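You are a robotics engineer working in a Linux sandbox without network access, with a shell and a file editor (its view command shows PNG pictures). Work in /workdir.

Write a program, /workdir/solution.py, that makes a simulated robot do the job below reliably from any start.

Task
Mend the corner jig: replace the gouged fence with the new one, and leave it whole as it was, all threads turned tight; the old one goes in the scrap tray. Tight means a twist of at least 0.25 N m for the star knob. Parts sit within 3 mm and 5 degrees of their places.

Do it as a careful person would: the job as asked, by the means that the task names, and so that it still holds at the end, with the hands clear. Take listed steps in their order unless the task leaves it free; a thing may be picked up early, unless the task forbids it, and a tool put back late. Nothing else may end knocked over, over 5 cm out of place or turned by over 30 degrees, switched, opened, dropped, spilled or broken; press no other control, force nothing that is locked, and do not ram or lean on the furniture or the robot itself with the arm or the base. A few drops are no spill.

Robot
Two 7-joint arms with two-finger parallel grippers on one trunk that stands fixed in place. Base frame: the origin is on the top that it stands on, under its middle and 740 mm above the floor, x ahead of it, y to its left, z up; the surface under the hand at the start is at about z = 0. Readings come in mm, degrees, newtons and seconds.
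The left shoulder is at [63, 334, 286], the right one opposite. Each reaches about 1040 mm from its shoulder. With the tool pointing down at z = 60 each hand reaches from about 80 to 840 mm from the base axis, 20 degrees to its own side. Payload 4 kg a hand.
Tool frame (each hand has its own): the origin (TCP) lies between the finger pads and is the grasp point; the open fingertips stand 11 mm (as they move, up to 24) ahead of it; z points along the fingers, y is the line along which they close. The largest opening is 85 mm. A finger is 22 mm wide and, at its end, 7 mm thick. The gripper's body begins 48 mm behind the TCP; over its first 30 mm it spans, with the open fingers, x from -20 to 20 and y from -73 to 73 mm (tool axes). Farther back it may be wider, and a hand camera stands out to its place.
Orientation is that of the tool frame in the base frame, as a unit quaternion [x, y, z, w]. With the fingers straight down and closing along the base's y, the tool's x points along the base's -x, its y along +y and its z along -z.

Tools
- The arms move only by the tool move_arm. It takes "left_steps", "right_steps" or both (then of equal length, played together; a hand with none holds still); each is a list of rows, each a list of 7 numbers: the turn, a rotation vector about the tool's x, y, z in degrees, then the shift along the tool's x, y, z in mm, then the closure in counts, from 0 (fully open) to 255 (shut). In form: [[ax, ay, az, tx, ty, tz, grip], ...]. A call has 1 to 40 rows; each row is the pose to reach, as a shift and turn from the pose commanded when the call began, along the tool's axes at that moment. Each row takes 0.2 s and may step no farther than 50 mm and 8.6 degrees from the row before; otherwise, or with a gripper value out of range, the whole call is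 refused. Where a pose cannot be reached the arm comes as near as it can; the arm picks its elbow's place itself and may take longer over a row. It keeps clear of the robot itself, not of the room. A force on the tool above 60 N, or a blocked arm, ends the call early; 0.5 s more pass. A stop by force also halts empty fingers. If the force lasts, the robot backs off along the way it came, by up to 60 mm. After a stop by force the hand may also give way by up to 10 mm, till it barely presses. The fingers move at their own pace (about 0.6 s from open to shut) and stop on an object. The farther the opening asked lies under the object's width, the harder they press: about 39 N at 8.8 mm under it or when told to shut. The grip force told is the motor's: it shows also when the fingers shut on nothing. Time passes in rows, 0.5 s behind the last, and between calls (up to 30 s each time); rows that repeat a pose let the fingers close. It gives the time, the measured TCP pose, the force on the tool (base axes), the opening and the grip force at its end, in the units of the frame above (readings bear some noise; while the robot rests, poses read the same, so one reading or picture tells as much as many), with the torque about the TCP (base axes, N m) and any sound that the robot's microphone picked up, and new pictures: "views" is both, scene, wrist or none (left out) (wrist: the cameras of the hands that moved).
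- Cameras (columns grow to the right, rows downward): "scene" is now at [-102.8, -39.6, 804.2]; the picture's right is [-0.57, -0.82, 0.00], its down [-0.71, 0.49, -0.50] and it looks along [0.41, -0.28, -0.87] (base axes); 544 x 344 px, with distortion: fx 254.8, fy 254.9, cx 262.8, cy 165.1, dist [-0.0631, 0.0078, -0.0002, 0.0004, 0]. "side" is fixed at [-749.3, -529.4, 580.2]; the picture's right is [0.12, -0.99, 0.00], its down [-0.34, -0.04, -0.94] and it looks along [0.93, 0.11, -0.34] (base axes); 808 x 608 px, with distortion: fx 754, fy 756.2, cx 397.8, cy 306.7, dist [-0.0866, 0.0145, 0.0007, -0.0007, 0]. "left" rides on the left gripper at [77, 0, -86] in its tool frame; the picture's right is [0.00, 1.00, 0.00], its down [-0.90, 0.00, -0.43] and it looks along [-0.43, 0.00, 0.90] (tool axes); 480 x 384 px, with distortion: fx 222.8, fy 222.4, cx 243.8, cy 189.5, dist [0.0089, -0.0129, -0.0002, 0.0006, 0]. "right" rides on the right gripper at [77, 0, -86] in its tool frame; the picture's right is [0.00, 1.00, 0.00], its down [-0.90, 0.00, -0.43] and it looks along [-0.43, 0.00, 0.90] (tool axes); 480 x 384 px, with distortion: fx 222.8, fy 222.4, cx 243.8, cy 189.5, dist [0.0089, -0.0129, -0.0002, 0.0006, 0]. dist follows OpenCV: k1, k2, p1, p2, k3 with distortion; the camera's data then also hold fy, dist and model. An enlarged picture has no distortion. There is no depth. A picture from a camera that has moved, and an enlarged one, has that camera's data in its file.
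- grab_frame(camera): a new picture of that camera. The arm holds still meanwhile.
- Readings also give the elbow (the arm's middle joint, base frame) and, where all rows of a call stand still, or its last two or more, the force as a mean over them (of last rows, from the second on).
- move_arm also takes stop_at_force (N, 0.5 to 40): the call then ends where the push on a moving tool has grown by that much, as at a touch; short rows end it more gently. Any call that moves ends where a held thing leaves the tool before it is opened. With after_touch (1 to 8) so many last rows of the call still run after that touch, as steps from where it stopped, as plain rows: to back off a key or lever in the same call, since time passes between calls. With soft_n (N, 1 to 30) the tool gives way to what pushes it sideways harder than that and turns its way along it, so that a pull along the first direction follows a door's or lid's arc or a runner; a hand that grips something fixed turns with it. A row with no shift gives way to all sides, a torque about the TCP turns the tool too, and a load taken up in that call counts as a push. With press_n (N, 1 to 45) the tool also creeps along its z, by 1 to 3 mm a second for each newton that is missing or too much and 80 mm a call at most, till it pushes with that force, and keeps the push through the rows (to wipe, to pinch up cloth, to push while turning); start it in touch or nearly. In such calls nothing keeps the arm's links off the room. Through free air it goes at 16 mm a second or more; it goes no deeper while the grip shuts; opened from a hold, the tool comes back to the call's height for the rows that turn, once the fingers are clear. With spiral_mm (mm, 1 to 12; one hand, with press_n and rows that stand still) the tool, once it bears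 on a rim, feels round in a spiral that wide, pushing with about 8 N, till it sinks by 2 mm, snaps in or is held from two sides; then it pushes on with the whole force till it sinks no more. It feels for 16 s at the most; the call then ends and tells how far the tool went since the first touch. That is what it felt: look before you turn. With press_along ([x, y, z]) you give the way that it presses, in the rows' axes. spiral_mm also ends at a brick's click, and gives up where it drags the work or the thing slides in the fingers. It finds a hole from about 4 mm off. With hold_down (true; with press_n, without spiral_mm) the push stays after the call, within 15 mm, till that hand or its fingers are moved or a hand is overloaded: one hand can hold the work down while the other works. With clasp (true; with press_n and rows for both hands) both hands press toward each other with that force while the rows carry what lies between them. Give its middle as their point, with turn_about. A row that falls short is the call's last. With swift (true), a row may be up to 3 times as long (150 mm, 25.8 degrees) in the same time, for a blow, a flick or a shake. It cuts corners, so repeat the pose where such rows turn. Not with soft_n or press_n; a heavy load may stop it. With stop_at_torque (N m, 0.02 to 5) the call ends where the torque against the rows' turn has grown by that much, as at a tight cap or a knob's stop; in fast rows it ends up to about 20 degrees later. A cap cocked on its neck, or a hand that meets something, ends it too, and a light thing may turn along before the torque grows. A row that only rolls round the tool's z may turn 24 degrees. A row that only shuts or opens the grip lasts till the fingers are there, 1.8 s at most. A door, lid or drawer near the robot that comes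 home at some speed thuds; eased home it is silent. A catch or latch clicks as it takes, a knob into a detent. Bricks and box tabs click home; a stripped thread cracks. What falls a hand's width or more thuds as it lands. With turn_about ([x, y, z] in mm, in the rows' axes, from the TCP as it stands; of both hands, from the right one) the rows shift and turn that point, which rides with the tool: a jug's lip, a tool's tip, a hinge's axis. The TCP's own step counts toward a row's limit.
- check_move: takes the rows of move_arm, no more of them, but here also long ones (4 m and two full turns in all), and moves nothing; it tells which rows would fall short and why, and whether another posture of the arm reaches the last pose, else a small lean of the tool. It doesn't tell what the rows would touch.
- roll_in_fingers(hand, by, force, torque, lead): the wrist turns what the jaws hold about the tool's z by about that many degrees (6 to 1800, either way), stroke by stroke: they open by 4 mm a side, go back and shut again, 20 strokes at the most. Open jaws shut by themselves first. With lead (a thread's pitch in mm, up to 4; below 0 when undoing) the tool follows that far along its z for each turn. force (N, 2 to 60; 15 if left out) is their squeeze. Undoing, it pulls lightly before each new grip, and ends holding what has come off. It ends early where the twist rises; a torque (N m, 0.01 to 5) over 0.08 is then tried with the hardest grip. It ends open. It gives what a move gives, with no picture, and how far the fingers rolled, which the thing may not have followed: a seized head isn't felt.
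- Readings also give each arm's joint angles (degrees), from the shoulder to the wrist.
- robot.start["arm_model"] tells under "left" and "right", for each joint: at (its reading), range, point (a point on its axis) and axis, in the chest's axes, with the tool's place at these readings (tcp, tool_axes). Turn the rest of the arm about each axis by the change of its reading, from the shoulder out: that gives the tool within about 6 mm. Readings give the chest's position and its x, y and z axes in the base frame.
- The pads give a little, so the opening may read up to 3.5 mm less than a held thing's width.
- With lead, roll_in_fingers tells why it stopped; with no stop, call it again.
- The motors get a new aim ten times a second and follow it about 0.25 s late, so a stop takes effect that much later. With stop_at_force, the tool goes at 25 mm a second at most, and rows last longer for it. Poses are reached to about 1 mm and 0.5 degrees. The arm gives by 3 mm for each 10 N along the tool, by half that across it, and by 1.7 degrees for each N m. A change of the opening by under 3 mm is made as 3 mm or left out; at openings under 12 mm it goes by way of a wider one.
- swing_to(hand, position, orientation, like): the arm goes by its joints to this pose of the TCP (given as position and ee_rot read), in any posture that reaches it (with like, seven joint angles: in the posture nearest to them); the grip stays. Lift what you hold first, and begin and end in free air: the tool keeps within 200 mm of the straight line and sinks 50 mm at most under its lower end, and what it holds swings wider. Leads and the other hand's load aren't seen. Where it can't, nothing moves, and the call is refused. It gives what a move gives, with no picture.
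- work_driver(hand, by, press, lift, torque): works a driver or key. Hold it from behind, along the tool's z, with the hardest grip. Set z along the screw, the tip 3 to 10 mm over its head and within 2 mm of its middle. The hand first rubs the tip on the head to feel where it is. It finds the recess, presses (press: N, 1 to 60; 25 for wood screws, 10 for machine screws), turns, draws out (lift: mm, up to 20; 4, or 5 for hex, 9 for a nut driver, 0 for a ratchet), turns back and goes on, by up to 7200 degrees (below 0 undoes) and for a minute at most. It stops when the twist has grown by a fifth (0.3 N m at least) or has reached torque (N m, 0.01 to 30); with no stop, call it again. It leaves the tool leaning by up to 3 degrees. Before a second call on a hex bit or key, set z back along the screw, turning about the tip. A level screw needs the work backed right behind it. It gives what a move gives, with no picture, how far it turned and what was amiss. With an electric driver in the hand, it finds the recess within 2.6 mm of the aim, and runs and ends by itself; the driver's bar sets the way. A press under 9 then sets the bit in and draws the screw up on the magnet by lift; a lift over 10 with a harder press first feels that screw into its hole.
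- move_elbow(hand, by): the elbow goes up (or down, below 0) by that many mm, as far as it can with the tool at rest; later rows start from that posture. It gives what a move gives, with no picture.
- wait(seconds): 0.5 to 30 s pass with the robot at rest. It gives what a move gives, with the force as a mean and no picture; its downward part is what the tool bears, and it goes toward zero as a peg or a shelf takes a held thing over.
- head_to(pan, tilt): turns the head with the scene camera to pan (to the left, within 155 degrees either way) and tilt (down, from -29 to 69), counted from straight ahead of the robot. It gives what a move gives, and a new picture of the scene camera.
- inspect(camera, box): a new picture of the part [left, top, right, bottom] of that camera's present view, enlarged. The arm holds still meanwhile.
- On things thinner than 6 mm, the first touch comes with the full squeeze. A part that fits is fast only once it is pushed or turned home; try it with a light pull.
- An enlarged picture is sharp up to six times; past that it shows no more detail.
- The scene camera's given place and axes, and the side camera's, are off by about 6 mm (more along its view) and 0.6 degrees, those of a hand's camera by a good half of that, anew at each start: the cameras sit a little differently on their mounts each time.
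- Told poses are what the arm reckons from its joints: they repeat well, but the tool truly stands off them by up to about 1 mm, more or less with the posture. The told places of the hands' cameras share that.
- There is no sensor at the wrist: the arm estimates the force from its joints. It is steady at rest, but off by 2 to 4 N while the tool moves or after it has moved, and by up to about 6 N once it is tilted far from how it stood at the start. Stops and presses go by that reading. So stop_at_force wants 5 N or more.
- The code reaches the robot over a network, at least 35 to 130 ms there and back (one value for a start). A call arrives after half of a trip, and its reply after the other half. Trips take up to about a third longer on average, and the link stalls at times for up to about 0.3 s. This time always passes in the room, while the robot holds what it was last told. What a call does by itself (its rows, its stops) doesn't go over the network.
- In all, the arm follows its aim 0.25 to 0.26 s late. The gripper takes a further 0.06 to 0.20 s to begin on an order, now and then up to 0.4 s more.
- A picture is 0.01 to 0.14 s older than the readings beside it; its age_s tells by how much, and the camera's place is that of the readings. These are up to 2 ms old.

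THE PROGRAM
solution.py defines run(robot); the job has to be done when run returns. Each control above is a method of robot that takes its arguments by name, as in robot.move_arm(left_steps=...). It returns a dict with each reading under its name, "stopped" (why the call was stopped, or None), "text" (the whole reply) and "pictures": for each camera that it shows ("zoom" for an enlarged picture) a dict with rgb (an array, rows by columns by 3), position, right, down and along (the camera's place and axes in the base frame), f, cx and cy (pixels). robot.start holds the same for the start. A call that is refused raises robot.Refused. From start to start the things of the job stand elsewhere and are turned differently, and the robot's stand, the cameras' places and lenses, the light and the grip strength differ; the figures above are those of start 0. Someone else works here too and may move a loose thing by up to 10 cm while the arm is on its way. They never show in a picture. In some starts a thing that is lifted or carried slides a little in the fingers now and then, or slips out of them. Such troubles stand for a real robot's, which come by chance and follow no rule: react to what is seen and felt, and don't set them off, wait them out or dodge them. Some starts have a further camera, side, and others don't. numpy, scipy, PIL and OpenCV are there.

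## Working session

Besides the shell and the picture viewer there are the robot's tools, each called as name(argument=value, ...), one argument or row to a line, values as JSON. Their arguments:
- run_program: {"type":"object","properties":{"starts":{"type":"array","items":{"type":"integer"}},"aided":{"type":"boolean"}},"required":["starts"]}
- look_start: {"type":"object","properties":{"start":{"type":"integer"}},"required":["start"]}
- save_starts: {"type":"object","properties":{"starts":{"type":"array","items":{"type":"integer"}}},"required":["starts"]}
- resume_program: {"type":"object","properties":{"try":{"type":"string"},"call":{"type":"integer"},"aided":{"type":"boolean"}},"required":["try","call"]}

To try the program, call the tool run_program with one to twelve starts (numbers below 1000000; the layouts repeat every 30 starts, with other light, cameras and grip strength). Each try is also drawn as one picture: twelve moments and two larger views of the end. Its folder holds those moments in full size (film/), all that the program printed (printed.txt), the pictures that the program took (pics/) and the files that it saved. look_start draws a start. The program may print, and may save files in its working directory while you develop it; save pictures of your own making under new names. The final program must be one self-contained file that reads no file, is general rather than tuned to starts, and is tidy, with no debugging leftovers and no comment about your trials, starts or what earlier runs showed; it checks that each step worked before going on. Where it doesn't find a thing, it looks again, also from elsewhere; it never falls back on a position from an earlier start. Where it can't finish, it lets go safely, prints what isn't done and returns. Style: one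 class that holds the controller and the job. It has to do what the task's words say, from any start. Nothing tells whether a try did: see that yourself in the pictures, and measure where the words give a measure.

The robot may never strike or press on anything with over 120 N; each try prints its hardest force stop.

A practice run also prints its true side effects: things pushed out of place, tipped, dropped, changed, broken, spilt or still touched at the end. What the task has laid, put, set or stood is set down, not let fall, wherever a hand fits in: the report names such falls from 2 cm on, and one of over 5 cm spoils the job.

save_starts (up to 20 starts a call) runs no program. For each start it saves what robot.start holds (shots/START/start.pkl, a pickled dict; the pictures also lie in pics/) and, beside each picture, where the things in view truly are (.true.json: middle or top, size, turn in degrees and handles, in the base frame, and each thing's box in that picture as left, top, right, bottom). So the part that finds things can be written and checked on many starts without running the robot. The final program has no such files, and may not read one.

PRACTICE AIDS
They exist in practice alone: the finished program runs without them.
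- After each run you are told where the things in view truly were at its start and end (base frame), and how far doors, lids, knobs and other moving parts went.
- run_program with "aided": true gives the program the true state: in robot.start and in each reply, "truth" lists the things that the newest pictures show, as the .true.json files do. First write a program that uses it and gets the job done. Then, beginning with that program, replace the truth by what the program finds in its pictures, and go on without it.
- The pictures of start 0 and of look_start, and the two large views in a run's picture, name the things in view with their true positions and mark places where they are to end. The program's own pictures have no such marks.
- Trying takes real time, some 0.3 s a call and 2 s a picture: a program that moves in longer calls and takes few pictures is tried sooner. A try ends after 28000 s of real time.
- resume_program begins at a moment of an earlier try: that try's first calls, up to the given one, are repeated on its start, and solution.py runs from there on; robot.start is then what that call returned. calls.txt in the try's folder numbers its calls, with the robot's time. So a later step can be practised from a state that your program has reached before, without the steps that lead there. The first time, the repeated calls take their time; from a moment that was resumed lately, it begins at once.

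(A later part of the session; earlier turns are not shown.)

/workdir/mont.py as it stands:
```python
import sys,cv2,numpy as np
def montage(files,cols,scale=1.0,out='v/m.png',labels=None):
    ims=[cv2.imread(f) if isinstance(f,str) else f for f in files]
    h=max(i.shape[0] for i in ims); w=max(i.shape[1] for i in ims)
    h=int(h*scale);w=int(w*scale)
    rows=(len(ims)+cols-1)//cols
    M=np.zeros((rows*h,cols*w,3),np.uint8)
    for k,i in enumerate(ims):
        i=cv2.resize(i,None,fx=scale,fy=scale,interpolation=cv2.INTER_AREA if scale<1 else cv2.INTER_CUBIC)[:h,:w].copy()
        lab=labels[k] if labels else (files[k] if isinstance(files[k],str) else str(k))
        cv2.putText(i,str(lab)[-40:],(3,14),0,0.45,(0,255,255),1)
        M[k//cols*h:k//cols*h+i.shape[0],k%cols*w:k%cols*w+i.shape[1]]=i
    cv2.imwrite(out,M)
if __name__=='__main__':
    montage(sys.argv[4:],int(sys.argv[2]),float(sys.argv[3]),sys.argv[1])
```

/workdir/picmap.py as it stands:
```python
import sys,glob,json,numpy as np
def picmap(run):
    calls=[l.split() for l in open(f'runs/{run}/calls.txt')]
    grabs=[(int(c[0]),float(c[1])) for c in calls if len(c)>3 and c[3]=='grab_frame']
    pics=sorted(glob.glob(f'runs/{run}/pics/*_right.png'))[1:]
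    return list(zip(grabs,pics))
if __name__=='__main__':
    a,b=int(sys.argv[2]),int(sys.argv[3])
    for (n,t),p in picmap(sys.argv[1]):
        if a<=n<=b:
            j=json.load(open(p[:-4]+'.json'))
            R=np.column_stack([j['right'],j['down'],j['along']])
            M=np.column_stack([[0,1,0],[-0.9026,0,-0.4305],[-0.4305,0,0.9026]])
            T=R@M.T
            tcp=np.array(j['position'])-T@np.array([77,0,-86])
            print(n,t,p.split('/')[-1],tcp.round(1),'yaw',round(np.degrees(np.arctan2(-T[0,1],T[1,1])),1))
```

run_program(
  starts=[160,161,162,163,164,165,166,167,168,169,170,171],
)

```text
start 160: the program ran to its end; ended at 894 s after 542 calls; force stops 0; side effects: none; picture: runs/048_start160/film.png
truly, at the start (base frame, mm): new fence middle [186.0, -195.0, 9.0], turned -85.0 degrees; clamp bar middle [356.0, -367.0, 40.0], turned -45.0 degrees; star knob middle [434.0, -379.0, 59.0], turned -45.0 degrees; star knob middle [278.0, -347.0, 59.0], turned -45.0 degrees; gouged fence middle [358.0, -381.0, 26.0], turned -45.0 degrees; scrap tray top [573.0, -572.0, 4.0], turned -45.0 degrees; scrap tray middle [573.0, -572.0, 18.0], turned -45.0 degrees; jig leaflet middle [614.0, -270.0, 133.0], turned -41.0 degrees; jig plate middle [361.0, -388.0, 26.0], turned -45.0 degrees
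truly, at the end (base frame, mm): new fence middle [358.0, -381.0, 26.0], turned -44.0 degrees; clamp bar middle [357.0, -366.0, 40.0], turned -44.0 degrees; star knob middle [434.0, -378.0, 59.0], turned 51.0 degrees; star knob middle [278.0, -348.0, 59.0], turned -57.0 degrees; gouged fence middle [575.0, -583.0, 13.0], turned -45.0 degrees; scrap tray top [573.0, -572.0, 4.0], turned -45.0 degrees; jig plate middle [362.0, -388.0, 26.0], turned -44.0 degrees; jig leaflet middle [614.0, -270.0, 133.0], turned -41.0 degrees; scrap tray middle [573.0, -572.0, 18.0], turned -45.0 degrees
the new fence had to be laid down for a better grip; trying again
The jig is mended and the gouged fence is in the scrap tray.

start 161: the program ran to its end; ended at 973 s after 573 calls; force stops 0; side effects: none; picture: runs/048_start161/film.png
truly, at the start (base frame, mm): new fence middle [226.0, -198.0, 9.0], turned 153.0 degrees; clamp bar middle [356.0, -367.0, 40.0], turned -45.0 degrees; star knob middle [434.0, -379.0, 59.0], turned -45.0 degrees; star knob middle [278.0, -347.0, 59.0], turned -45.0 degrees; gouged fence middle [358.0, -381.0, 26.0], turned -45.0 degrees; scrap tray top [573.0, -572.0, 4.0], turned -45.0 degrees; jig leaflet middle [595.0, -174.0, 133.0], turned -52.0 degrees; jig plate middle [361.0, -388.0, 26.0], turned -45.0 degrees; scrap tray middle [573.0, -572.0, 18.0], turned -45.0 degrees
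truly, at the end (base frame, mm): new fence middle [357.0, -382.0, 26.0], turned -45.0 degrees; clamp bar middle [355.0, -367.0, 40.0], turned -45.0 degrees; star knob middle [433.0, -379.0, 59.0], turned 39.0 degrees; star knob middle [277.0, -348.0, 59.0], turned -72.0 degrees; gouged fence middle [569.0, -577.0, 13.0], turned -45.0 degrees; scrap tray top [573.0, -572.0, 4.0], turned -45.0 degrees; jig plate middle [360.0, -389.0, 26.0], turned -45.0 degrees; jig leaflet middle [595.0, -174.0, 133.0], turned -52.0 degrees; scrap tray middle [573.0, -572.0, 18.0], turned -45.0 degrees
the new fence had to be laid down for a better grip; trying again
the far knob was not where it had been; trying again
The jig is mended and the gouged fence is in the scrap tray.

start 162: the program ran to its end; ended at 910 s after 550 calls; force stops 0; side effects: none; picture: runs/048_start162/film.png
truly, at the start (base frame, mm): new fence middle [152.0, -140.0, 9.0], turned 136.0 degrees; clamp bar middle [356.0, -367.0, 40.0], turned -45.0 degrees; star knob middle [434.0, -379.0, 59.0], turned -45.0 degrees; star knob middle [278.0, -347.0, 59.0], turned -45.0 degrees; gouged fence middle [358.0, -381.0, 26.0], turned -45.0 degrees; scrap tray top [573.0, -572.0, 4.0], turned -45.0 degrees; jig plate middle [361.0, -388.0, 26.0], turned -45.0 degrees; scrap tray middle [573.0, -572.0, 18.0], turned -45.0 degrees; jig leaflet middle [633.0, -277.0, 133.0], turned -55.0 degrees
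truly, at the end (base frame, mm): new fence middle [358.0, -380.0, 26.0], turned -44.0 degrees; clamp bar middle [356.0, -366.0, 40.0], turned -45.0 degrees; star knob middle [434.0, -377.0, 59.0], turned 54.0 degrees; star knob middle [277.0, -347.0, 59.0], turned 46.0 degrees; gouged fence middle [571.0, -578.0, 13.0], turned -45.0 degrees; scrap tray top [573.0, -572.0, 4.0], turned -45.0 degrees; jig plate middle [361.0, -387.0, 26.0], turned -44.0 degrees; jig leaflet middle [633.0, -277.0, 133.0], turned -55.0 degrees; scrap tray middle [573.0, -572.0, 18.0], turned -45.0 degrees
the new fence had to be laid down for a better grip; trying again
The jig is mended and the gouged fence is in the scrap tray.

start 163: the program ran to its end; ended at 932 s after 538 calls; force stops 0; side effects: none; picture: runs/048_start163/film.png
truly, at the start (base frame, mm): new fence middle [189.0, -164.0, 9.0], turned 180.0 degrees; clamp bar middle [427.0, -437.0, 40.0], turned -45.0 degrees; star knob middle [505.0, -450.0, 59.0], turned -45.0 degrees; star knob middle [349.0, -418.0, 59.0], turned -45.0 degrees; gouged fence middle [428.0, -452.0, 26.0], turned -45.0 degrees; scrap tray top [644.0, -643.0, 4.0], turned -45.0 degrees; jig plate middle [432.0, -459.0, 26.0], turned -45.0 degrees; jig leaflet middle [642.0, -329.0, 133.0], turned -44.0 degrees; scrap tray middle [644.0, -643.0, 18.0], turned -45.0 degrees
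truly, at the end (base frame, mm): new fence middle [429.0, -452.0, 26.0], turned -45.0 degrees; clamp bar middle [427.0, -437.0, 40.0], turned -45.0 degrees; star knob middle [505.0, -450.0, 59.0], turned 108.0 degrees; star knob middle [349.0, -417.0, 59.0], turned 104.0 degrees; gouged fence middle [634.0, -642.0, 13.0], turned -45.0 degrees; scrap tray top [644.0, -643.0, 4.0], turned -45.0 degrees; jig plate middle [432.0, -459.0, 26.0], turned -45.0 degrees; jig leaflet middle [642.0, -329.0, 133.0], turned -44.0 degrees; scrap tray middle [644.0, -643.0, 18.0], turned -45.0 degrees
the new fence has been moved; trying again
The jig is mended and the gouged fence is in the scrap tray.

start 164: the program ran to its end; ended at 847 s after 526 calls; force stops 0; side effects: none; picture: runs/048_start164/film.png
truly, at the start (base frame, mm): new fence middle [209.0, -25.0, 9.0], turned 156.0 degrees; clamp bar middle [356.0, -367.0, 40.0], turned -45.0 degrees; star knob middle [434.0, -379.0, 59.0], turned -45.0 degrees; star knob middle [278.0, -347.0, 59.0], turned -45.0 degrees; gouged fence middle [358.0, -381.0, 26.0], turned -45.0 degrees; scrap tray top [573.0, -572.0, 4.0], turned -45.0 degrees; jig leaflet middle [649.0, -248.0, 133.0], turned -53.0 degrees; jig plate middle [361.0, -388.0, 26.0], turned -45.0 degrees; scrap tray middle [573.0, -572.0, 18.0], turned -45.0 degrees
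truly, at the end (base frame, mm): new fence middle [358.0, -382.0, 26.0], turned -44.0 degrees; clamp bar middle [356.0, -368.0, 40.0], turned -44.0 degrees; star knob middle [434.0, -379.0, 59.0], turned 45.0 degrees; star knob middle [278.0, -349.0, 59.0], turned -15.0 degrees; gouged fence middle [569.0, -576.0, 13.0], turned -45.0 degrees; scrap tray top [573.0, -572.0, 4.0], turned -45.0 degrees; jig plate middle [362.0, -389.0, 26.0], turned -44.0 degrees; jig leaflet middle [649.0, -248.0, 133.0], turned -53.0 degrees; scrap tray middle [573.0, -572.0, 18.0], turned -45.0 degrees
The jig is mended and the gouged fence is in the scrap tray.

start 165: the program ran to its end; ended at 906 s after 554 calls; force stops 0; side effects: none; picture: runs/048_start165/film.png
truly, at the start (base frame, mm): new fence middle [168.0, -146.0, 9.0], turned -133.0 degrees; clamp bar middle [356.0, -367.0, 40.0], turned -45.0 degrees; star knob middle [434.0, -379.0, 59.0], turned -45.0 degrees; star knob middle [278.0, -347.0, 59.0], turned -45.0 degrees; gouged fence middle [358.0, -381.0, 26.0], turned -45.0 degrees; scrap tray top [573.0, -572.0, 4.0], turned -45.0 degrees; jig leaflet middle [548.0, -166.0, 133.0], turned -39.0 degrees; jig plate middle [361.0, -388.0, 26.0], turned -45.0 degrees; scrap tray middle [573.0, -572.0, 18.0], turned -45.0 degrees
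truly, at the end (base frame, mm): new fence middle [358.0, -381.0, 26.0], turned -44.0 degrees; clamp bar middle [357.0, -366.0, 40.0], turned -44.0 degrees; star knob middle [434.0, -377.0, 59.0], turned 55.0 degrees; star knob middle [277.0, -348.0, 59.0], turned 50.0 degrees; gouged fence middle [568.0, -576.0, 13.0], turned -45.0 degrees; scrap tray top [573.0, -572.0, 4.0], turned -45.0 degrees; jig plate middle [362.0, -388.0, 26.0], turned -44.0 degrees; jig leaflet middle [548.0, -166.0, 133.0], turned -39.0 degrees; scrap tray middle [573.0, -572.0, 18.0], turned -45.0 degrees
the new fence had to be laid down for a better grip; trying again
The jig is mended and the gouged fence is in the scrap tray.

start 166: the program ran to its end; ended at 936 s after 570 calls; force stops 0; side effects: none; picture: runs/048_start166/film.png
truly, at the start (base frame, mm): new fence middle [199.0, -142.0, 9.0], turned 152.0 degrees; clamp bar middle [356.0, -367.0, 40.0], turned -45.0 degrees; star knob middle [434.0, -379.0, 59.0], turned -45.0 degrees; star knob middle [278.0, -347.0, 59.0], turned -45.0 degrees; gouged fence middle [358.0, -381.0, 26.0], turned -45.0 degrees; scrap tray top [573.0, -572.0, 4.0], turned -45.0 degrees; jig leaflet middle [561.0, -141.0, 133.0], turned -43.0 degrees; jig plate middle [361.0, -388.0, 26.0], turned -45.0 degrees; scrap tray middle [573.0, -572.0, 18.0], turned -45.0 degrees
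truly, at the end (base frame, mm): new fence middle [358.0, -381.0, 26.0], turned -45.0 degrees; clamp bar middle [356.0, -366.0, 40.0], turned -45.0 degrees; star knob middle [434.0, -379.0, 59.0], turned 43.0 degrees; star knob middle [278.0, -347.0, 59.0], turned 60.0 degrees; gouged fence middle [571.0, -578.0, 13.0], turned -45.0 degrees; scrap tray top [573.0, -572.0, 4.0], turned -45.0 degrees; jig plate middle [361.0, -388.0, 26.0], turned -45.0 degrees; jig leaflet middle [561.0, -141.0, 133.0], turned -43.0 degrees; scrap tray middle [573.0, -572.0, 18.0], turned -45.0 degrees
the clamp bar slipped out of the fingers; trying again
the new fence had to be laid down for a better grip; trying again
The jig is mended and the gouged fence is in the scrap tray.

start 167: the program ran to its end; ended at 939 s after 571 calls; force stops 0; side effects: none; picture: runs/048_start167/film.png
truly, at the start (base frame, mm): new fence middle [207.0, -58.0, 9.0], turned 15.0 degrees; clamp bar middle [356.0, -367.0, 40.0], turned -45.0 degrees; star knob middle [434.0, -379.0, 59.0], turned -45.0 degrees; star knob middle [278.0, -347.0, 59.0], turned -45.0 degrees; gouged fence middle [358.0, -381.0, 26.0], turned -45.0 degrees; scrap tray top [573.0, -572.0, 4.0], turned -45.0 degrees; jig leaflet middle [618.0, -227.0, 133.0], turned -36.0 degrees; jig plate middle [361.0, -388.0, 26.0], turned -45.0 degrees; scrap tray middle [573.0, -572.0, 18.0], turned -45.0 degrees
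truly, at the end (base frame, mm): new fence middle [358.0, -380.0, 26.0], turned -45.0 degrees; clamp bar middle [357.0, -366.0, 40.0], turned -45.0 degrees; star knob middle [434.0, -379.0, 59.0], turned 42.0 degrees; star knob middle [278.0, -347.0, 59.0], turned 57.0 degrees; gouged fence middle [571.0, -578.0, 13.0], turned -45.0 degrees; scrap tray top [573.0, -572.0, 4.0], turned -45.0 degrees; jig plate middle [362.0, -388.0, 26.0], turned -45.0 degrees; jig leaflet middle [618.0, -227.0, 133.0], turned -36.0 degrees; scrap tray middle [573.0, -572.0, 18.0], turned -45.0 degrees
the old fence slipped out of the fingers; trying again
the clamp bar slipped out of the fingers; trying again
The jig is mended and the gouged fence is in the scrap tray.

start 168: the program ran to its end; ended at 907 s after 528 calls; force stops 0; side effects: none; picture: runs/048_start168/film.png
truly, at the start (base frame, mm): new fence middle [175.0, -45.0, 9.0], turned -147.0 degrees; clamp bar middle [356.0, -367.0, 40.0], turned -45.0 degrees; star knob middle [434.0, -379.0, 59.0], turned -45.0 degrees; star knob middle [278.0, -347.0, 59.0], turned -45.0 degrees; gouged fence middle [358.0, -381.0, 26.0], turned -45.0 degrees; scrap tray top [573.0, -572.0, 4.0], turned -45.0 degrees; jig leaflet middle [591.0, -165.0, 133.0], turned -46.0 degrees; jig plate middle [361.0, -388.0, 26.0], turned -45.0 degrees; scrap tray middle [573.0, -572.0, 18.0], turned -45.0 degrees
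truly, at the end (base frame, mm): new fence middle [359.0, -381.0, 26.0], turned -44.0 degrees; clamp bar middle [357.0, -367.0, 40.0], turned -44.0 degrees; star knob middle [434.0, -379.0, 59.0], turned 44.0 degrees; star knob middle [278.0, -348.0, 59.0], turned 49.0 degrees; gouged fence middle [571.0, -578.0, 13.0], turned -45.0 degrees; scrap tray top [573.0, -572.0, 4.0], turned -45.0 degrees; jig plate middle [362.0, -389.0, 26.0], turned -44.0 degrees; jig leaflet middle [591.0, -165.0, 133.0], turned -46.0 degrees; scrap tray middle [573.0, -572.0, 18.0], turned -45.0 degrees
the new fence was not where it had been; trying again
The jig is mended and the gouged fence is in the scrap tray.

start 169: the program ran to its end; ended at 925 s after 564 calls; force stops 0; side effects: none; picture: runs/048_start169/film.png
truly, at the start (base frame, mm): new fence middle [172.0, -196.0, 9.0], turned 173.0 degrees; clamp bar middle [427.0, -437.0, 40.0], turned -45.0 degrees; star knob middle [505.0, -450.0, 59.0], turned -45.0 degrees; star knob middle [349.0, -418.0, 59.0], turned -45.0 degrees; gouged fence middle [428.0, -452.0, 26.0], turned -45.0 degrees; scrap tray top [644.0, -643.0, 4.0], turned -45.0 degrees; jig plate middle [432.0, -459.0, 26.0], turned -45.0 degrees; scrap tray middle [644.0, -643.0, 18.0], turned -45.0 degrees; jig leaflet middle [585.0, -208.0, 133.0], turned -61.0 degrees
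truly, at the end (base frame, mm): new fence middle [428.0, -453.0, 26.0], turned -44.0 degrees; clamp bar middle [427.0, -438.0, 40.0], turned -45.0 degrees; star knob middle [504.0, -450.0, 59.0], turned 40.0 degrees; star knob middle [348.0, -419.0, 59.0], turned 41.0 degrees; gouged fence middle [639.0, -648.0, 13.0], turned -45.0 degrees; scrap tray top [644.0, -643.0, 4.0], turned -45.0 degrees; jig plate middle [432.0, -460.0, 26.0], turned -45.0 degrees; jig leaflet middle [585.0, -208.0, 133.0], turned -61.0 degrees; scrap tray middle [644.0, -643.0, 18.0], turned -45.0 degrees
the new fence had to be laid down for a better grip; trying again
the new fence slipped out of the fingers; trying again
The jig is mended and the gouged fence is in the scrap tray.

start 170: the program ran to its end; ended at 954 s after 560 calls; force stops 0; side effects: none; picture: runs/048_start170/film.png
truly, at the start (base frame, mm): new fence middle [185.0, -132.0, 9.0], turned 64.0 degrees; clamp bar middle [356.0, -367.0, 40.0], turned -45.0 degrees; star knob middle [434.0, -379.0, 59.0], turned -45.0 degrees; star knob middle [278.0, -347.0, 59.0], turned -45.0 degrees; gouged fence middle [358.0, -381.0, 26.0], turned -45.0 degrees; scrap tray top [573.0, -572.0, 4.0], turned -45.0 degrees; jig leaflet middle [520.0, -114.0, 133.0], turned -44.0 degrees; scrap tray middle [573.0, -572.0, 18.0], turned -45.0 degrees; jig plate middle [361.0, -388.0, 26.0], turned -45.0 degrees
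truly, at the end (base frame, mm): new fence middle [357.0, -382.0, 26.0], turned -45.0 degrees; clamp bar middle [355.0, -367.0, 40.0], turned -46.0 degrees; star knob middle [433.0, -380.0, 59.0], turned 50.0 degrees; star knob middle [278.0, -347.0, 59.0], turned -61.0 degrees; gouged fence middle [570.0, -577.0, 13.0], turned -45.0 degrees; scrap tray top [573.0, -572.0, 4.0], turned -45.0 degrees; jig plate middle [361.0, -389.0, 26.0], turned -46.0 degrees; jig leaflet middle [520.0, -114.0, 133.0], turned -44.0 degrees; scrap tray middle [573.0, -572.0, 18.0], turned -45.0 degrees
the new fence had to be laid down for a better grip; trying again
The jig is mended and the gouged fence is in the scrap tray.

start 171: the program ran to its end; ended at 925 s after 568 calls; force stops 0; side effects: none; picture: runs/048_start171/film.png
truly, at the start (base frame, mm): new fence middle [150.0, -124.0, 9.0], turned -3.0 degrees; clamp bar middle [356.0, -367.0, 40.0], turned -45.0 degrees; star knob middle [434.0, -379.0, 59.0], turned -45.0 degrees; star knob middle [278.0, -347.0, 59.0], turned -45.0 degrees; gouged fence middle [358.0, -381.0, 26.0], turned -45.0 degrees; scrap tray top [573.0, -572.0, 4.0], turned -45.0 degrees; jig leaflet middle [556.0, -191.0, 133.0], turned -48.0 degrees; jig plate middle [361.0, -388.0, 26.0], turned -45.0 degrees; scrap tray middle [573.0, -572.0, 18.0], turned -45.0 degrees
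truly, at the end (base frame, mm): new fence middle [359.0, -380.0, 26.0], turned -45.0 degrees; clamp bar middle [357.0, -365.0, 40.0], turned -45.0 degrees; star knob middle [435.0, -377.0, 59.0], turned 167.0 degrees; star knob middle [278.0, -346.0, 59.0], turned 50.0 degrees; gouged fence middle [570.0, -578.0, 13.0], turned -44.0 degrees; scrap tray top [573.0, -572.0, 4.0], turned -45.0 degrees; jig plate middle [362.0, -387.0, 26.0], turned -45.0 degrees; jig leaflet middle [556.0, -191.0, 133.0], turned -48.0 degrees; scrap tray middle [573.0, -572.0, 18.0], turned -45.0 degrees
The jig is mended and the gouged fence is in the scrap tray.
```

```bash
cd /workdir; cmp solution.py old/final_e.py
```

```text
(no output)
```

run_program(
  starts=[172,173,174,175,176,177,178,179,180,181,182,183],
)

```text
start 172: the program ran to its end; ended at 902 s after 554 calls; force stops 0; side effects: none; picture: runs/049_start172/film.png
truly, at the start (base frame, mm): new fence middle [241.0, -137.0, 9.0], turned -57.0 degrees; clamp bar middle [427.0, -437.0, 40.0], turned -45.0 degrees; star knob middle [505.0, -450.0, 59.0], turned -45.0 degrees; star knob middle [349.0, -418.0, 59.0], turned -45.0 degrees; gouged fence middle [428.0, -452.0, 26.0], turned -45.0 degrees; scrap tray top [644.0, -643.0, 4.0], turned -45.0 degrees; jig plate middle [432.0, -459.0, 26.0], turned -45.0 degrees; jig leaflet middle [682.0, -348.0, 133.0], turned -52.0 degrees; scrap tray middle [644.0, -643.0, 18.0], turned -45.0 degrees
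truly, at the end (base frame, mm): new fence middle [428.0, -451.0, 26.0], turned -45.0 degrees; clamp bar middle [427.0, -437.0, 40.0], turned -45.0 degrees; star knob middle [504.0, -449.0, 59.0], turned -132.0 degrees; star knob middle [348.0, -417.0, 59.0], turned 37.0 degrees; gouged fence middle [641.0, -649.0, 13.0], turned -45.0 degrees; scrap tray top [644.0, -643.0, 4.0], turned -45.0 degrees; jig plate middle [432.0, -458.0, 26.0], turned -45.0 degrees; jig leaflet middle [682.0, -348.0, 133.0], turned -52.0 degrees; scrap tray middle [644.0, -643.0, 18.0], turned -45.0 degrees
The jig is mended and the gouged fence is in the scrap tray.

start 173: the program ran to its end; ended at 995 s after 617 calls; force stops 0; side effects: none; picture: runs/049_start173/film.png
truly, at the start (base frame, mm): new fence middle [126.0, -113.0, 9.0], turned -97.0 degrees; clamp bar middle [356.0, -367.0, 40.0], turned -45.0 degrees; star knob middle [434.0, -379.0, 59.0], turned -45.0 degrees; star knob middle [278.0, -347.0, 59.0], turned -45.0 degrees; gouged fence middle [358.0, -381.0, 26.0], turned -45.0 degrees; scrap tray top [573.0, -572.0, 4.0], turned -45.0 degrees; jig leaflet middle [553.0, -225.0, 133.0], turned -40.0 degrees
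truly, at the end (base frame, mm): new fence middle [357.0, -382.0, 26.0], turned -47.0 degrees; clamp bar middle [355.0, -368.0, 40.0], turned -48.0 degrees; star knob middle [433.0, -383.0, 59.0], turned -19.0 degrees; star knob middle [278.0, -345.0, 59.0], turned 47.0 degrees; gouged fence middle [574.0, -580.0, 13.0], turned -45.0 degrees; scrap tray top [573.0, -572.0, 4.0], turned -45.0 degrees; jig plate middle [360.0, -389.0, 26.0], turned -47.0 degrees; jig leaflet middle [553.0, -225.0, 133.0], turned -40.0 degrees; scrap tray middle [573.0, -572.0, 18.0], turned -45.0 degrees
the new fence had to be laid down for a better grip; trying again
the far knob was not where it had been; trying again
The jig is mended and the gouged fence is in the scrap tray.

start 174: the program ran to its end; ended at 940 s after 588 calls; force stops 0; side effects: none; picture: runs/049_start174/film.png
truly, at the start (base frame, mm): new fence middle [172.0, -211.0, 9.0], turned -146.0 degrees; clamp bar middle [356.0, -367.0, 40.0], turned -45.0 degrees; star knob middle [434.0, -379.0, 59.0], turned -45.0 degrees; star knob middle [278.0, -347.0, 59.0], turned -45.0 degrees; gouged fence middle [358.0, -381.0, 26.0], turned -45.0 degrees; scrap tray top [573.0, -572.0, 4.0], turned -45.0 degrees; jig plate middle [361.0, -388.0, 26.0], turned -45.0 degrees; scrap tray middle [573.0, -572.0, 18.0], turned -45.0 degrees; jig leaflet middle [633.0, -282.0, 133.0], turned -52.0 degrees
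truly, at the end (base frame, mm): new fence middle [358.0, -381.0, 26.0], turned -44.0 degrees; clamp bar middle [356.0, -366.0, 40.0], turned -44.0 degrees; star knob middle [435.0, -378.0, 59.0], turned 164.0 degrees; star knob middle [278.0, -348.0, 59.0], turned 51.0 degrees; gouged fence middle [570.0, -577.0, 13.0], turned -45.0 degrees; scrap tray top [573.0, -572.0, 4.0], turned -45.0 degrees; jig plate middle [362.0, -388.0, 26.0], turned -44.0 degrees; jig leaflet middle [633.0, -282.0, 133.0], turned -52.0 degrees; scrap tray middle [573.0, -572.0, 18.0], turned -45.0 degrees
the new fence had to be laid down for a better grip; trying again
The jig is mended and the gouged fence is in the scrap tray.

start 175: the program ran to its end; ended at 948 s after 556 calls; force stops 0; side effects: none; picture: runs/049_start175/film.png
truly, at the start (base frame, mm): new fence middle [190.0, -134.0, 9.0], turned -123.0 degrees; clamp bar middle [356.0, -367.0, 40.0], turned -45.0 degrees; star knob middle [434.0, -379.0, 59.0], turned -45.0 degrees; star knob middle [278.0, -347.0, 59.0], turned -45.0 degrees; gouged fence middle [358.0, -381.0, 26.0], turned -45.0 degrees; scrap tray top [573.0, -572.0, 4.0], turned -45.0 degrees; jig plate middle [361.0, -388.0, 26.0], turned -45.0 degrees; scrap tray middle [573.0, -572.0, 18.0], turned -45.0 degrees; jig leaflet middle [630.0, -240.0, 133.0], turned -49.0 degrees
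truly, at the end (base frame, mm): new fence middle [358.0, -381.0, 26.0], turned -45.0 degrees; clamp bar middle [356.0, -366.0, 40.0], turned -45.0 degrees; star knob middle [435.0, -378.0, 59.0], turned 44.0 degrees; star knob middle [278.0, -347.0, 59.0], turned 47.0 degrees; gouged fence middle [570.0, -578.0, 13.0], turned -45.0 degrees; scrap tray top [573.0, -572.0, 4.0], turned -45.0 degrees; jig plate middle [362.0, -388.0, 26.0], turned -45.0 degrees; jig leaflet middle [630.0, -240.0, 133.0], turned -49.0 degrees; scrap tray middle [573.0, -572.0, 18.0], turned -45.0 degrees
the new fence had to be laid down for a better grip; trying again
The jig is mended and the gouged fence is in the scrap tray.

start 176: the program ran to its end; ended at 858 s after 538 calls; force stops 0; side effects: none; picture: runs/049_start176/film.png
truly, at the start (base frame, mm): new fence middle [246.0, -165.0, 9.0], turned -42.0 degrees; clamp bar middle [356.0, -367.0, 40.0], turned -45.0 degrees; star knob middle [434.0, -379.0, 59.0], turned -45.0 degrees; star knob middle [278.0, -347.0, 59.0], turned -45.0 degrees; gouged fence middle [358.0, -381.0, 26.0], turned -45.0 degrees; scrap tray top [573.0, -572.0, 4.0], turned -45.0 degrees; jig leaflet middle [533.0, -124.0, 133.0], turned -43.0 degrees; scrap tray middle [573.0, -572.0, 18.0], turned -45.0 degrees; jig plate middle [361.0, -388.0, 26.0], turned -45.0 degrees
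truly, at the end (base frame, mm): new fence middle [358.0, -381.0, 26.0], turned -44.0 degrees; clamp bar middle [356.0, -366.0, 40.0], turned -44.0 degrees; star knob middle [434.0, -378.0, 59.0], turned 49.0 degrees; star knob middle [277.0, -348.0, 59.0], turned 51.0 degrees; gouged fence middle [569.0, -575.0, 13.0], turned -45.0 degrees; scrap tray top [573.0, -572.0, 4.0], turned -45.0 degrees; jig plate middle [361.0, -388.0, 26.0], turned -44.0 degrees; jig leaflet middle [533.0, -124.0, 133.0], turned -43.0 degrees; scrap tray middle [573.0, -572.0, 18.0], turned -45.0 degrees
The jig is mended and the gouged fence is in the scrap tray.

start 177: the program ran to its end; ended at 870 s after 528 calls; force stops 0; side effects: none; picture: runs/049_start177/film.png
truly, at the start (base frame, mm): new fence middle [243.0, -65.0, 9.0], turned 42.0 degrees; clamp bar middle [356.0, -367.0, 40.0], turned -45.0 degrees; star knob middle [434.0, -379.0, 59.0], turned -45.0 degrees; star knob middle [278.0, -347.0, 59.0], turned -45.0 degrees; gouged fence middle [358.0, -381.0, 26.0], turned -45.0 degrees; scrap tray top [573.0, -572.0, 4.0], turned -45.0 degrees; jig plate middle [361.0, -388.0, 26.0], turned -45.0 degrees; scrap tray middle [573.0, -572.0, 18.0], turned -45.0 degrees; jig leaflet middle [646.0, -267.0, 133.0], turned -49.0 degrees
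truly, at the end (base frame, mm): new fence middle [358.0, -380.0, 26.0], turned -44.0 degrees; clamp bar middle [356.0, -366.0, 40.0], turned -44.0 degrees; star knob middle [434.0, -376.0, 59.0], turned 169.0 degrees; star knob middle [277.0, -348.0, 59.0], turned 52.0 degrees; gouged fence middle [573.0, -579.0, 13.0], turned -45.0 degrees; scrap tray top [573.0, -572.0, 4.0], turned -45.0 degrees; jig plate middle [361.0, -387.0, 26.0], turned -44.0 degrees; jig leaflet middle [646.0, -267.0, 133.0], turned -49.0 degrees; scrap tray middle [573.0, -572.0, 18.0], turned -45.0 degrees
The jig is mended and the gouged fence is in the scrap tray.

start 178: the program ran to its end; ended at 911 s after 544 calls; force stops 0; side effects: none; picture: runs/049_start178/film.png
truly, at the start (base frame, mm): new fence middle [160.0, -152.0, 9.0], turned 77.0 degrees; clamp bar middle [356.0, -367.0, 40.0], turned -45.0 degrees; star knob middle [434.0, -379.0, 59.0], turned -45.0 degrees; star knob middle [278.0, -347.0, 59.0], turned -45.0 degrees; gouged fence middle [358.0, -381.0, 26.0], turned -45.0 degrees; scrap tray top [573.0, -572.0, 4.0], turned -45.0 degrees; jig plate middle [361.0, -388.0, 26.0], turned -45.0 degrees; jig leaflet middle [518.0, -171.0, 133.0], turned -46.0 degrees; scrap tray middle [573.0, -572.0, 18.0], turned -45.0 degrees
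truly, at the end (base frame, mm): new fence middle [359.0, -381.0, 26.0], turned -45.0 degrees; clamp bar middle [357.0, -366.0, 40.0], turned -45.0 degrees; star knob middle [435.0, -378.0, 59.0], turned 46.0 degrees; star knob middle [279.0, -347.0, 59.0], turned -58.0 degrees; gouged fence middle [574.0, -580.0, 13.0], turned -45.0 degrees; scrap tray top [574.0, -572.0, 4.0], turned -45.0 degrees; jig plate middle [362.0, -388.0, 26.0], turned -45.0 degrees; jig leaflet middle [518.0, -171.0, 133.0], turned -46.0 degrees; scrap tray middle [574.0, -572.0, 18.0], turned -45.0 degrees
the new fence had to be laid down for a better grip; trying again
The jig is mended and the gouged fence is in the scrap tray.

start 179: the program ran to its end; ended at 875 s after 529 calls; force stops 0; side effects: none; picture: runs/049_start179/film.png
truly, at the start (base frame, mm): new fence middle [234.0, -170.0, 9.0], turned -59.0 degrees; clamp bar middle [356.0, -367.0, 40.0], turned -45.0 degrees; star knob middle [434.0, -379.0, 59.0], turned -45.0 degrees; star knob middle [278.0, -347.0, 59.0], turned -45.0 degrees; gouged fence middle [358.0, -381.0, 26.0], turned -45.0 degrees; scrap tray top [573.0, -572.0, 4.0], turned -45.0 degrees; scrap tray middle [573.0, -572.0, 18.0], turned -45.0 degrees; jig plate middle [361.0, -388.0, 26.0], turned -45.0 degrees; jig leaflet middle [568.0, -182.0, 133.0], turned -53.0 degrees
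truly, at the end (base frame, mm): new fence middle [357.0, -381.0, 26.0], turned -45.0 degrees; clamp bar middle [356.0, -365.0, 40.0], turned -45.0 degrees; star knob middle [434.0, -378.0, 59.0], turned 43.0 degrees; star knob middle [277.0, -347.0, 59.0], turned -62.0 degrees; gouged fence middle [565.0, -573.0, 13.0], turned -45.0 degrees; scrap tray top [573.0, -572.0, 4.0], turned -45.0 degrees; jig plate middle [361.0, -387.0, 26.0], turned -45.0 degrees; jig leaflet middle [568.0, -182.0, 133.0], turned -53.0 degrees; scrap tray middle [573.0, -572.0, 18.0], turned -45.0 degrees
The jig is mended and the gouged fence is in the scrap tray.

start 180: the program ran to its end; ended at 951 s after 581 calls; force stops 0; side effects: none; picture: runs/049_start180/film.png
truly, at the start (base frame, mm): new fence middle [187.0, -196.0, 9.0], turned 3.0 degrees; clamp bar middle [356.0, -367.0, 40.0], turned -45.0 degrees; star knob middle [434.0, -379.0, 59.0], turned -45.0 degrees; star knob middle [278.0, -347.0, 59.0], turned -45.0 degrees; gouged fence middle [358.0, -381.0, 26.0], turned -45.0 degrees; scrap tray top [573.0, -572.0, 4.0], turned -45.0 degrees; scrap tray middle [573.0, -572.0, 18.0], turned -45.0 degrees; jig plate middle [361.0, -388.0, 26.0], turned -45.0 degrees; jig leaflet middle [641.0, -262.0, 133.0], turned -29.0 degrees
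truly, at the end (base frame, mm): new fence middle [357.0, -381.0, 26.0], turned -44.0 degrees; clamp bar middle [355.0, -367.0, 40.0], turned -44.0 degrees; star knob middle [433.0, -378.0, 59.0], turned 164.0 degrees; star knob middle [277.0, -348.0, 59.0], turned 47.0 degrees; gouged fence middle [572.0, -580.0, 13.0], turned -45.0 degrees; scrap tray top [573.0, -572.0, 4.0], turned -45.0 degrees; jig plate middle [361.0, -388.0, 26.0], turned -44.0 degrees; jig leaflet middle [641.0, -262.0, 133.0], turned -29.0 degrees; scrap tray middle [573.0, -572.0, 18.0], turned -45.0 degrees
the new fence had to be laid down for a better grip; trying again
The jig is mended and the gouged fence is in the scrap tray.

start 181: the program ran to its end; ended at 946 s after 569 calls; force stops 0; side effects: none; picture: runs/049_start181/film.png
truly, at the start (base frame, mm): new fence middle [138.0, -199.0, 9.0], turned -60.0 degrees; clamp bar middle [356.0, -367.0, 40.0], turned -45.0 degrees; star knob middle [434.0, -379.0, 59.0], turned -45.0 degrees; star knob middle [278.0, -347.0, 59.0], turned -45.0 degrees; gouged fence middle [358.0, -381.0, 26.0], turned -45.0 degrees; scrap tray top [573.0, -572.0, 4.0], turned -45.0 degrees; jig leaflet middle [450.0, -163.0, 133.0], turned -43.0 degrees; scrap tray middle [573.0, -572.0, 18.0], turned -45.0 degrees; jig plate middle [361.0, -388.0, 26.0], turned -45.0 degrees
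truly, at the end (base frame, mm): new fence middle [359.0, -381.0, 26.0], turned -44.0 degrees; clamp bar middle [357.0, -367.0, 40.0], turned -44.0 degrees; star knob middle [435.0, -378.0, 59.0], turned 50.0 degrees; star knob middle [278.0, -348.0, 59.0], turned 162.0 degrees; gouged fence middle [571.0, -578.0, 13.0], turned -45.0 degrees; scrap tray top [573.0, -572.0, 4.0], turned -45.0 degrees; jig plate middle [362.0, -388.0, 26.0], turned -44.0 degrees; jig leaflet middle [450.0, -163.0, 133.0], turned -43.0 degrees; scrap tray middle [573.0, -572.0, 18.0], turned -45.0 degrees
the clamp bar slipped out of the fingers; trying again
the new fence had to be laid down for a better grip; trying again
The jig is mended and the gouged fence is in the scrap tray.

start 182: the program ran to its end; ended at 852 s after 522 calls; force stops 0; side effects: none; picture: runs/049_start182/film.png
truly, at the start (base frame, mm): new fence middle [188.0, -44.0, 9.0], turned 138.0 degrees; clamp bar middle [356.0, -367.0, 40.0], turned -45.0 degrees; star knob middle [434.0, -379.0, 59.0], turned -45.0 degrees; star knob middle [278.0, -347.0, 59.0], turned -45.0 degrees; gouged fence middle [358.0, -381.0, 26.0], turned -45.0 degrees; scrap tray top [573.0, -572.0, 4.0], turned -45.0 degrees; jig leaflet middle [535.0, -111.0, 133.0], turned -46.0 degrees; scrap tray middle [573.0, -572.0, 18.0], turned -45.0 degrees; jig plate middle [361.0, -388.0, 26.0], turned -45.0 degrees
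truly, at the end (base frame, mm): new fence middle [358.0, -383.0, 26.0], turned -45.0 degrees; clamp bar middle [356.0, -369.0, 40.0], turned -45.0 degrees; star knob middle [434.0, -380.0, 59.0], turned 42.0 degrees; star knob middle [278.0, -350.0, 59.0], turned 48.0 degrees; gouged fence middle [570.0, -579.0, 13.0], turned -45.0 degrees; scrap tray top [573.0, -572.0, 4.0], turned -45.0 degrees; jig plate middle [362.0, -390.0, 26.0], turned -45.0 degrees; jig leaflet middle [535.0, -111.0, 133.0], turned -46.0 degrees; scrap tray middle [573.0, -572.0, 18.0], turned -45.0 degrees
The jig is mended and the gouged fence is in the scrap tray.

start 183: the program ran to its end; ended at 1015 s after 610 calls; force stops 0; side effects: none; picture: runs/049_start183/film.png
truly, at the start (base frame, mm): new fence middle [199.0, -126.0, 9.0], turned -30.0 degrees; clamp bar middle [356.0, -367.0, 40.0], turned -45.0 degrees; star knob middle [434.0, -379.0, 59.0], turned -45.0 degrees; star knob middle [278.0, -347.0, 59.0], turned -45.0 degrees; gouged fence middle [358.0, -381.0, 26.0], turned -45.0 degrees; scrap tray top [573.0, -572.0, 4.0], turned -45.0 degrees; jig leaflet middle [600.0, -244.0, 133.0], turned -48.0 degrees; scrap tray middle [573.0, -572.0, 18.0], turned -45.0 degrees; jig plate middle [361.0, -388.0, 26.0], turned -45.0 degrees
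truly, at the end (base frame, mm): new fence middle [358.0, -381.0, 26.0], turned -45.0 degrees; clamp bar middle [356.0, -366.0, 40.0], turned -45.0 degrees; star knob middle [434.0, -379.0, 59.0], turned -13.0 degrees; star knob middle [278.0, -347.0, 59.0], turned 60.0 degrees; gouged fence middle [571.0, -578.0, 13.0], turned -45.0 degrees; scrap tray top [573.0, -572.0, 4.0], turned -45.0 degrees; jig plate middle [361.0, -388.0, 26.0], turned -45.0 degrees; jig leaflet middle [600.0, -244.0, 133.0], turned -48.0 degrees; scrap tray middle [573.0, -572.0, 18.0], turned -45.0 degrees
the new fence slipped out of the fingers; trying again
the clamp bar slipped out of the fingers; trying again
the far knob has been moved; trying again
the far knob had to be laid down for a better grip; trying again
The jig is mended and the gouged fence is in the scrap tray.
```

```bash
cd /workdir; cmp solution.py old/final_e.py && cmp solution.py runs/049_start183/solution.py && echo same; grep -nE "open\(|truth|pickle|imwrite|np\.(load|save)|self\.note|print\(" solution.py; grep -c "^class " solution.py; echo; grep -H "slipped\|moved\|was not where\|met something\|did not" runs/048_start*/printed.txt runs/049_start*/printed.txt | sed 's#runs/0.._start##; s#/printed.txt##'; python3 picmap.py 049_start183 470 530
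```

```text
same
351:    def match_footprint(self, evidence, boxes, yaws, ignore=()):
366:        matches = self.match_footprint(self.tint_map(views, 'paper', 0), [(-210, -96, 210, -56)],
839:        score, frame = self.match_footprint(evidence, part['boxes'], turns)[0]
1376:                print(f'{trouble}; trying again')
1411:            print('The jig is mended and the gouged fence is in the scrap tray.')
1413:            print(f'Stopped: {trouble}. Not done: {", ".join(step[0] for step in steps)}.')
1

161:the far knob was not where it had been; trying again
163:the new fence has been moved; trying again
166:the clamp bar slipped out of the fingers; trying again
167:the old fence slipped out of the fingers; trying again
167:the clamp bar slipped out of the fingers; trying again
168:the new fence was not where it had been; trying again
169:the new fence slipped out of the fingers; trying again
173:the far knob was not where it had been; trying again
181:the clamp bar slipped out of the fingers; trying again
183:the new fence slipped out of the fingers; trying again
183:the clamp bar slipped out of the fingers; trying again
183:the far knob has been moved; trying again
470 756.8 522_right.png [ 355.  -663.1   82.1] yaw -137.8
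473 763.4 525_right.png [ 366.1 -653.8   83.4] yaw 42.3
475 768.9 527_right.png [ 335.3 -404.   125. ] yaw 134.9
489 793.1 542_right.png [ 428.4 -638.8  190.3] yaw 89.4
491 797.0 544_right.png [ 420.1 -647.4  190.5] yaw -170.8
493 804.3 546_right.png [ 422.  -640.7   83.2] yaw 139.5
495 807.8 548_right.png [ 422.3 -651.5   83.9] yaw -131.1
498 814.4 551_right.png [ 431.9 -640.2   83.3] yaw 49.6
500 819.8 553_right.png [ 335.6 -403.8  125.7] yaw 134.8
503 823.3 556_right.png [ 368.2 -596.    96.6] yaw 139.9
506 825.9 559_right.png [ 427.1 -644.8   68.2] yaw 142.3
```

View /workdir/runs/049_start173/film.png

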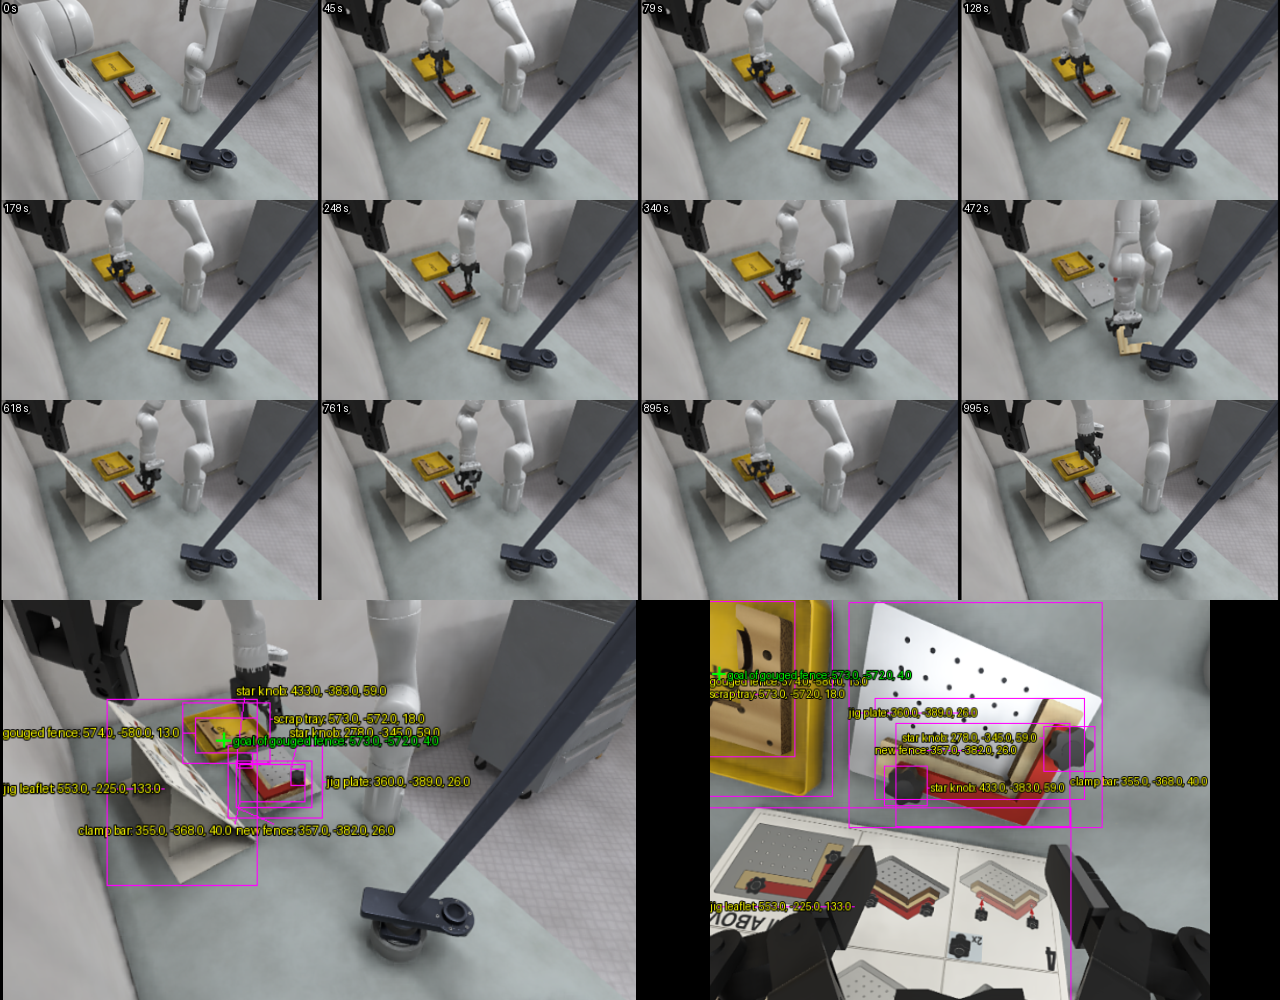

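```bash
cd /workdir && python3 picmap.py 049_start183 450 472; python3 - <<'E'
from picmap import picmap
from mont import montage
p=[f for (n,t),f in picmap('049_start183') if 450<=n<=470]
last=[f for _,f in picmap('049_start183')][-1]
montage([p[1],p[2],p[-1],'runs/049_start183/pics/546_right.png',last],5,0.75,'v/m1.png')
E
```

```text
454 730.5 505_right.png [ 335.8 -405.   125.2] yaw 135.2
457 734.5 508_right.png [ 374.6 -591.6   97.9] yaw 134.8
460 737.1 511_right.png [ 429.8 -645.4   67.7] yaw 134.8
464 741.8 515_right.png [ 430.  -638.3  190.6] yaw 89.6
466 745.7 517_right.png [ 421.6 -648.1  190.7] yaw -170.4
468 753.4 520_right.png [ 355.2 -653.1   82.5] yaw 132.3
470 756.8 522_right.png [ 355.  -663.1   82.1] yaw -137.8
```

View /workdir/v/m1.png

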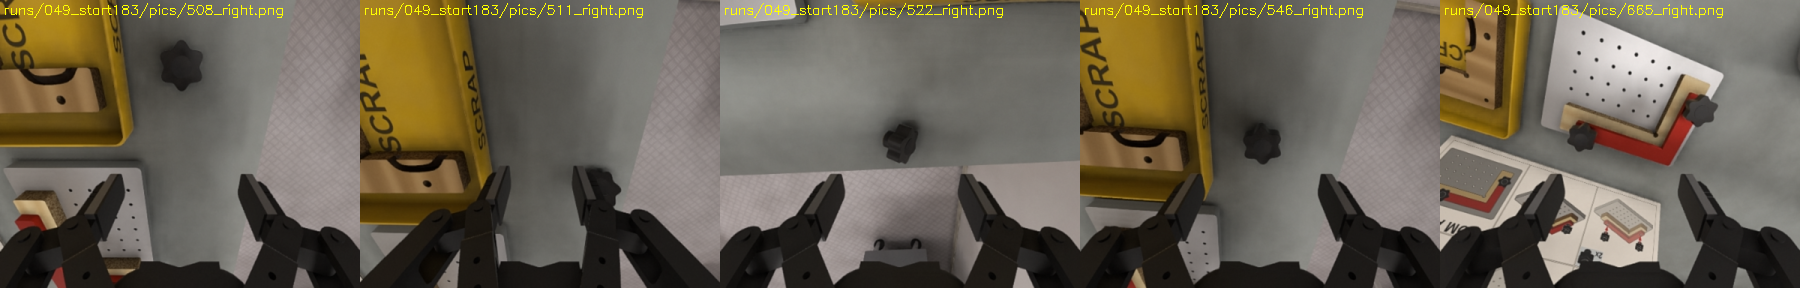

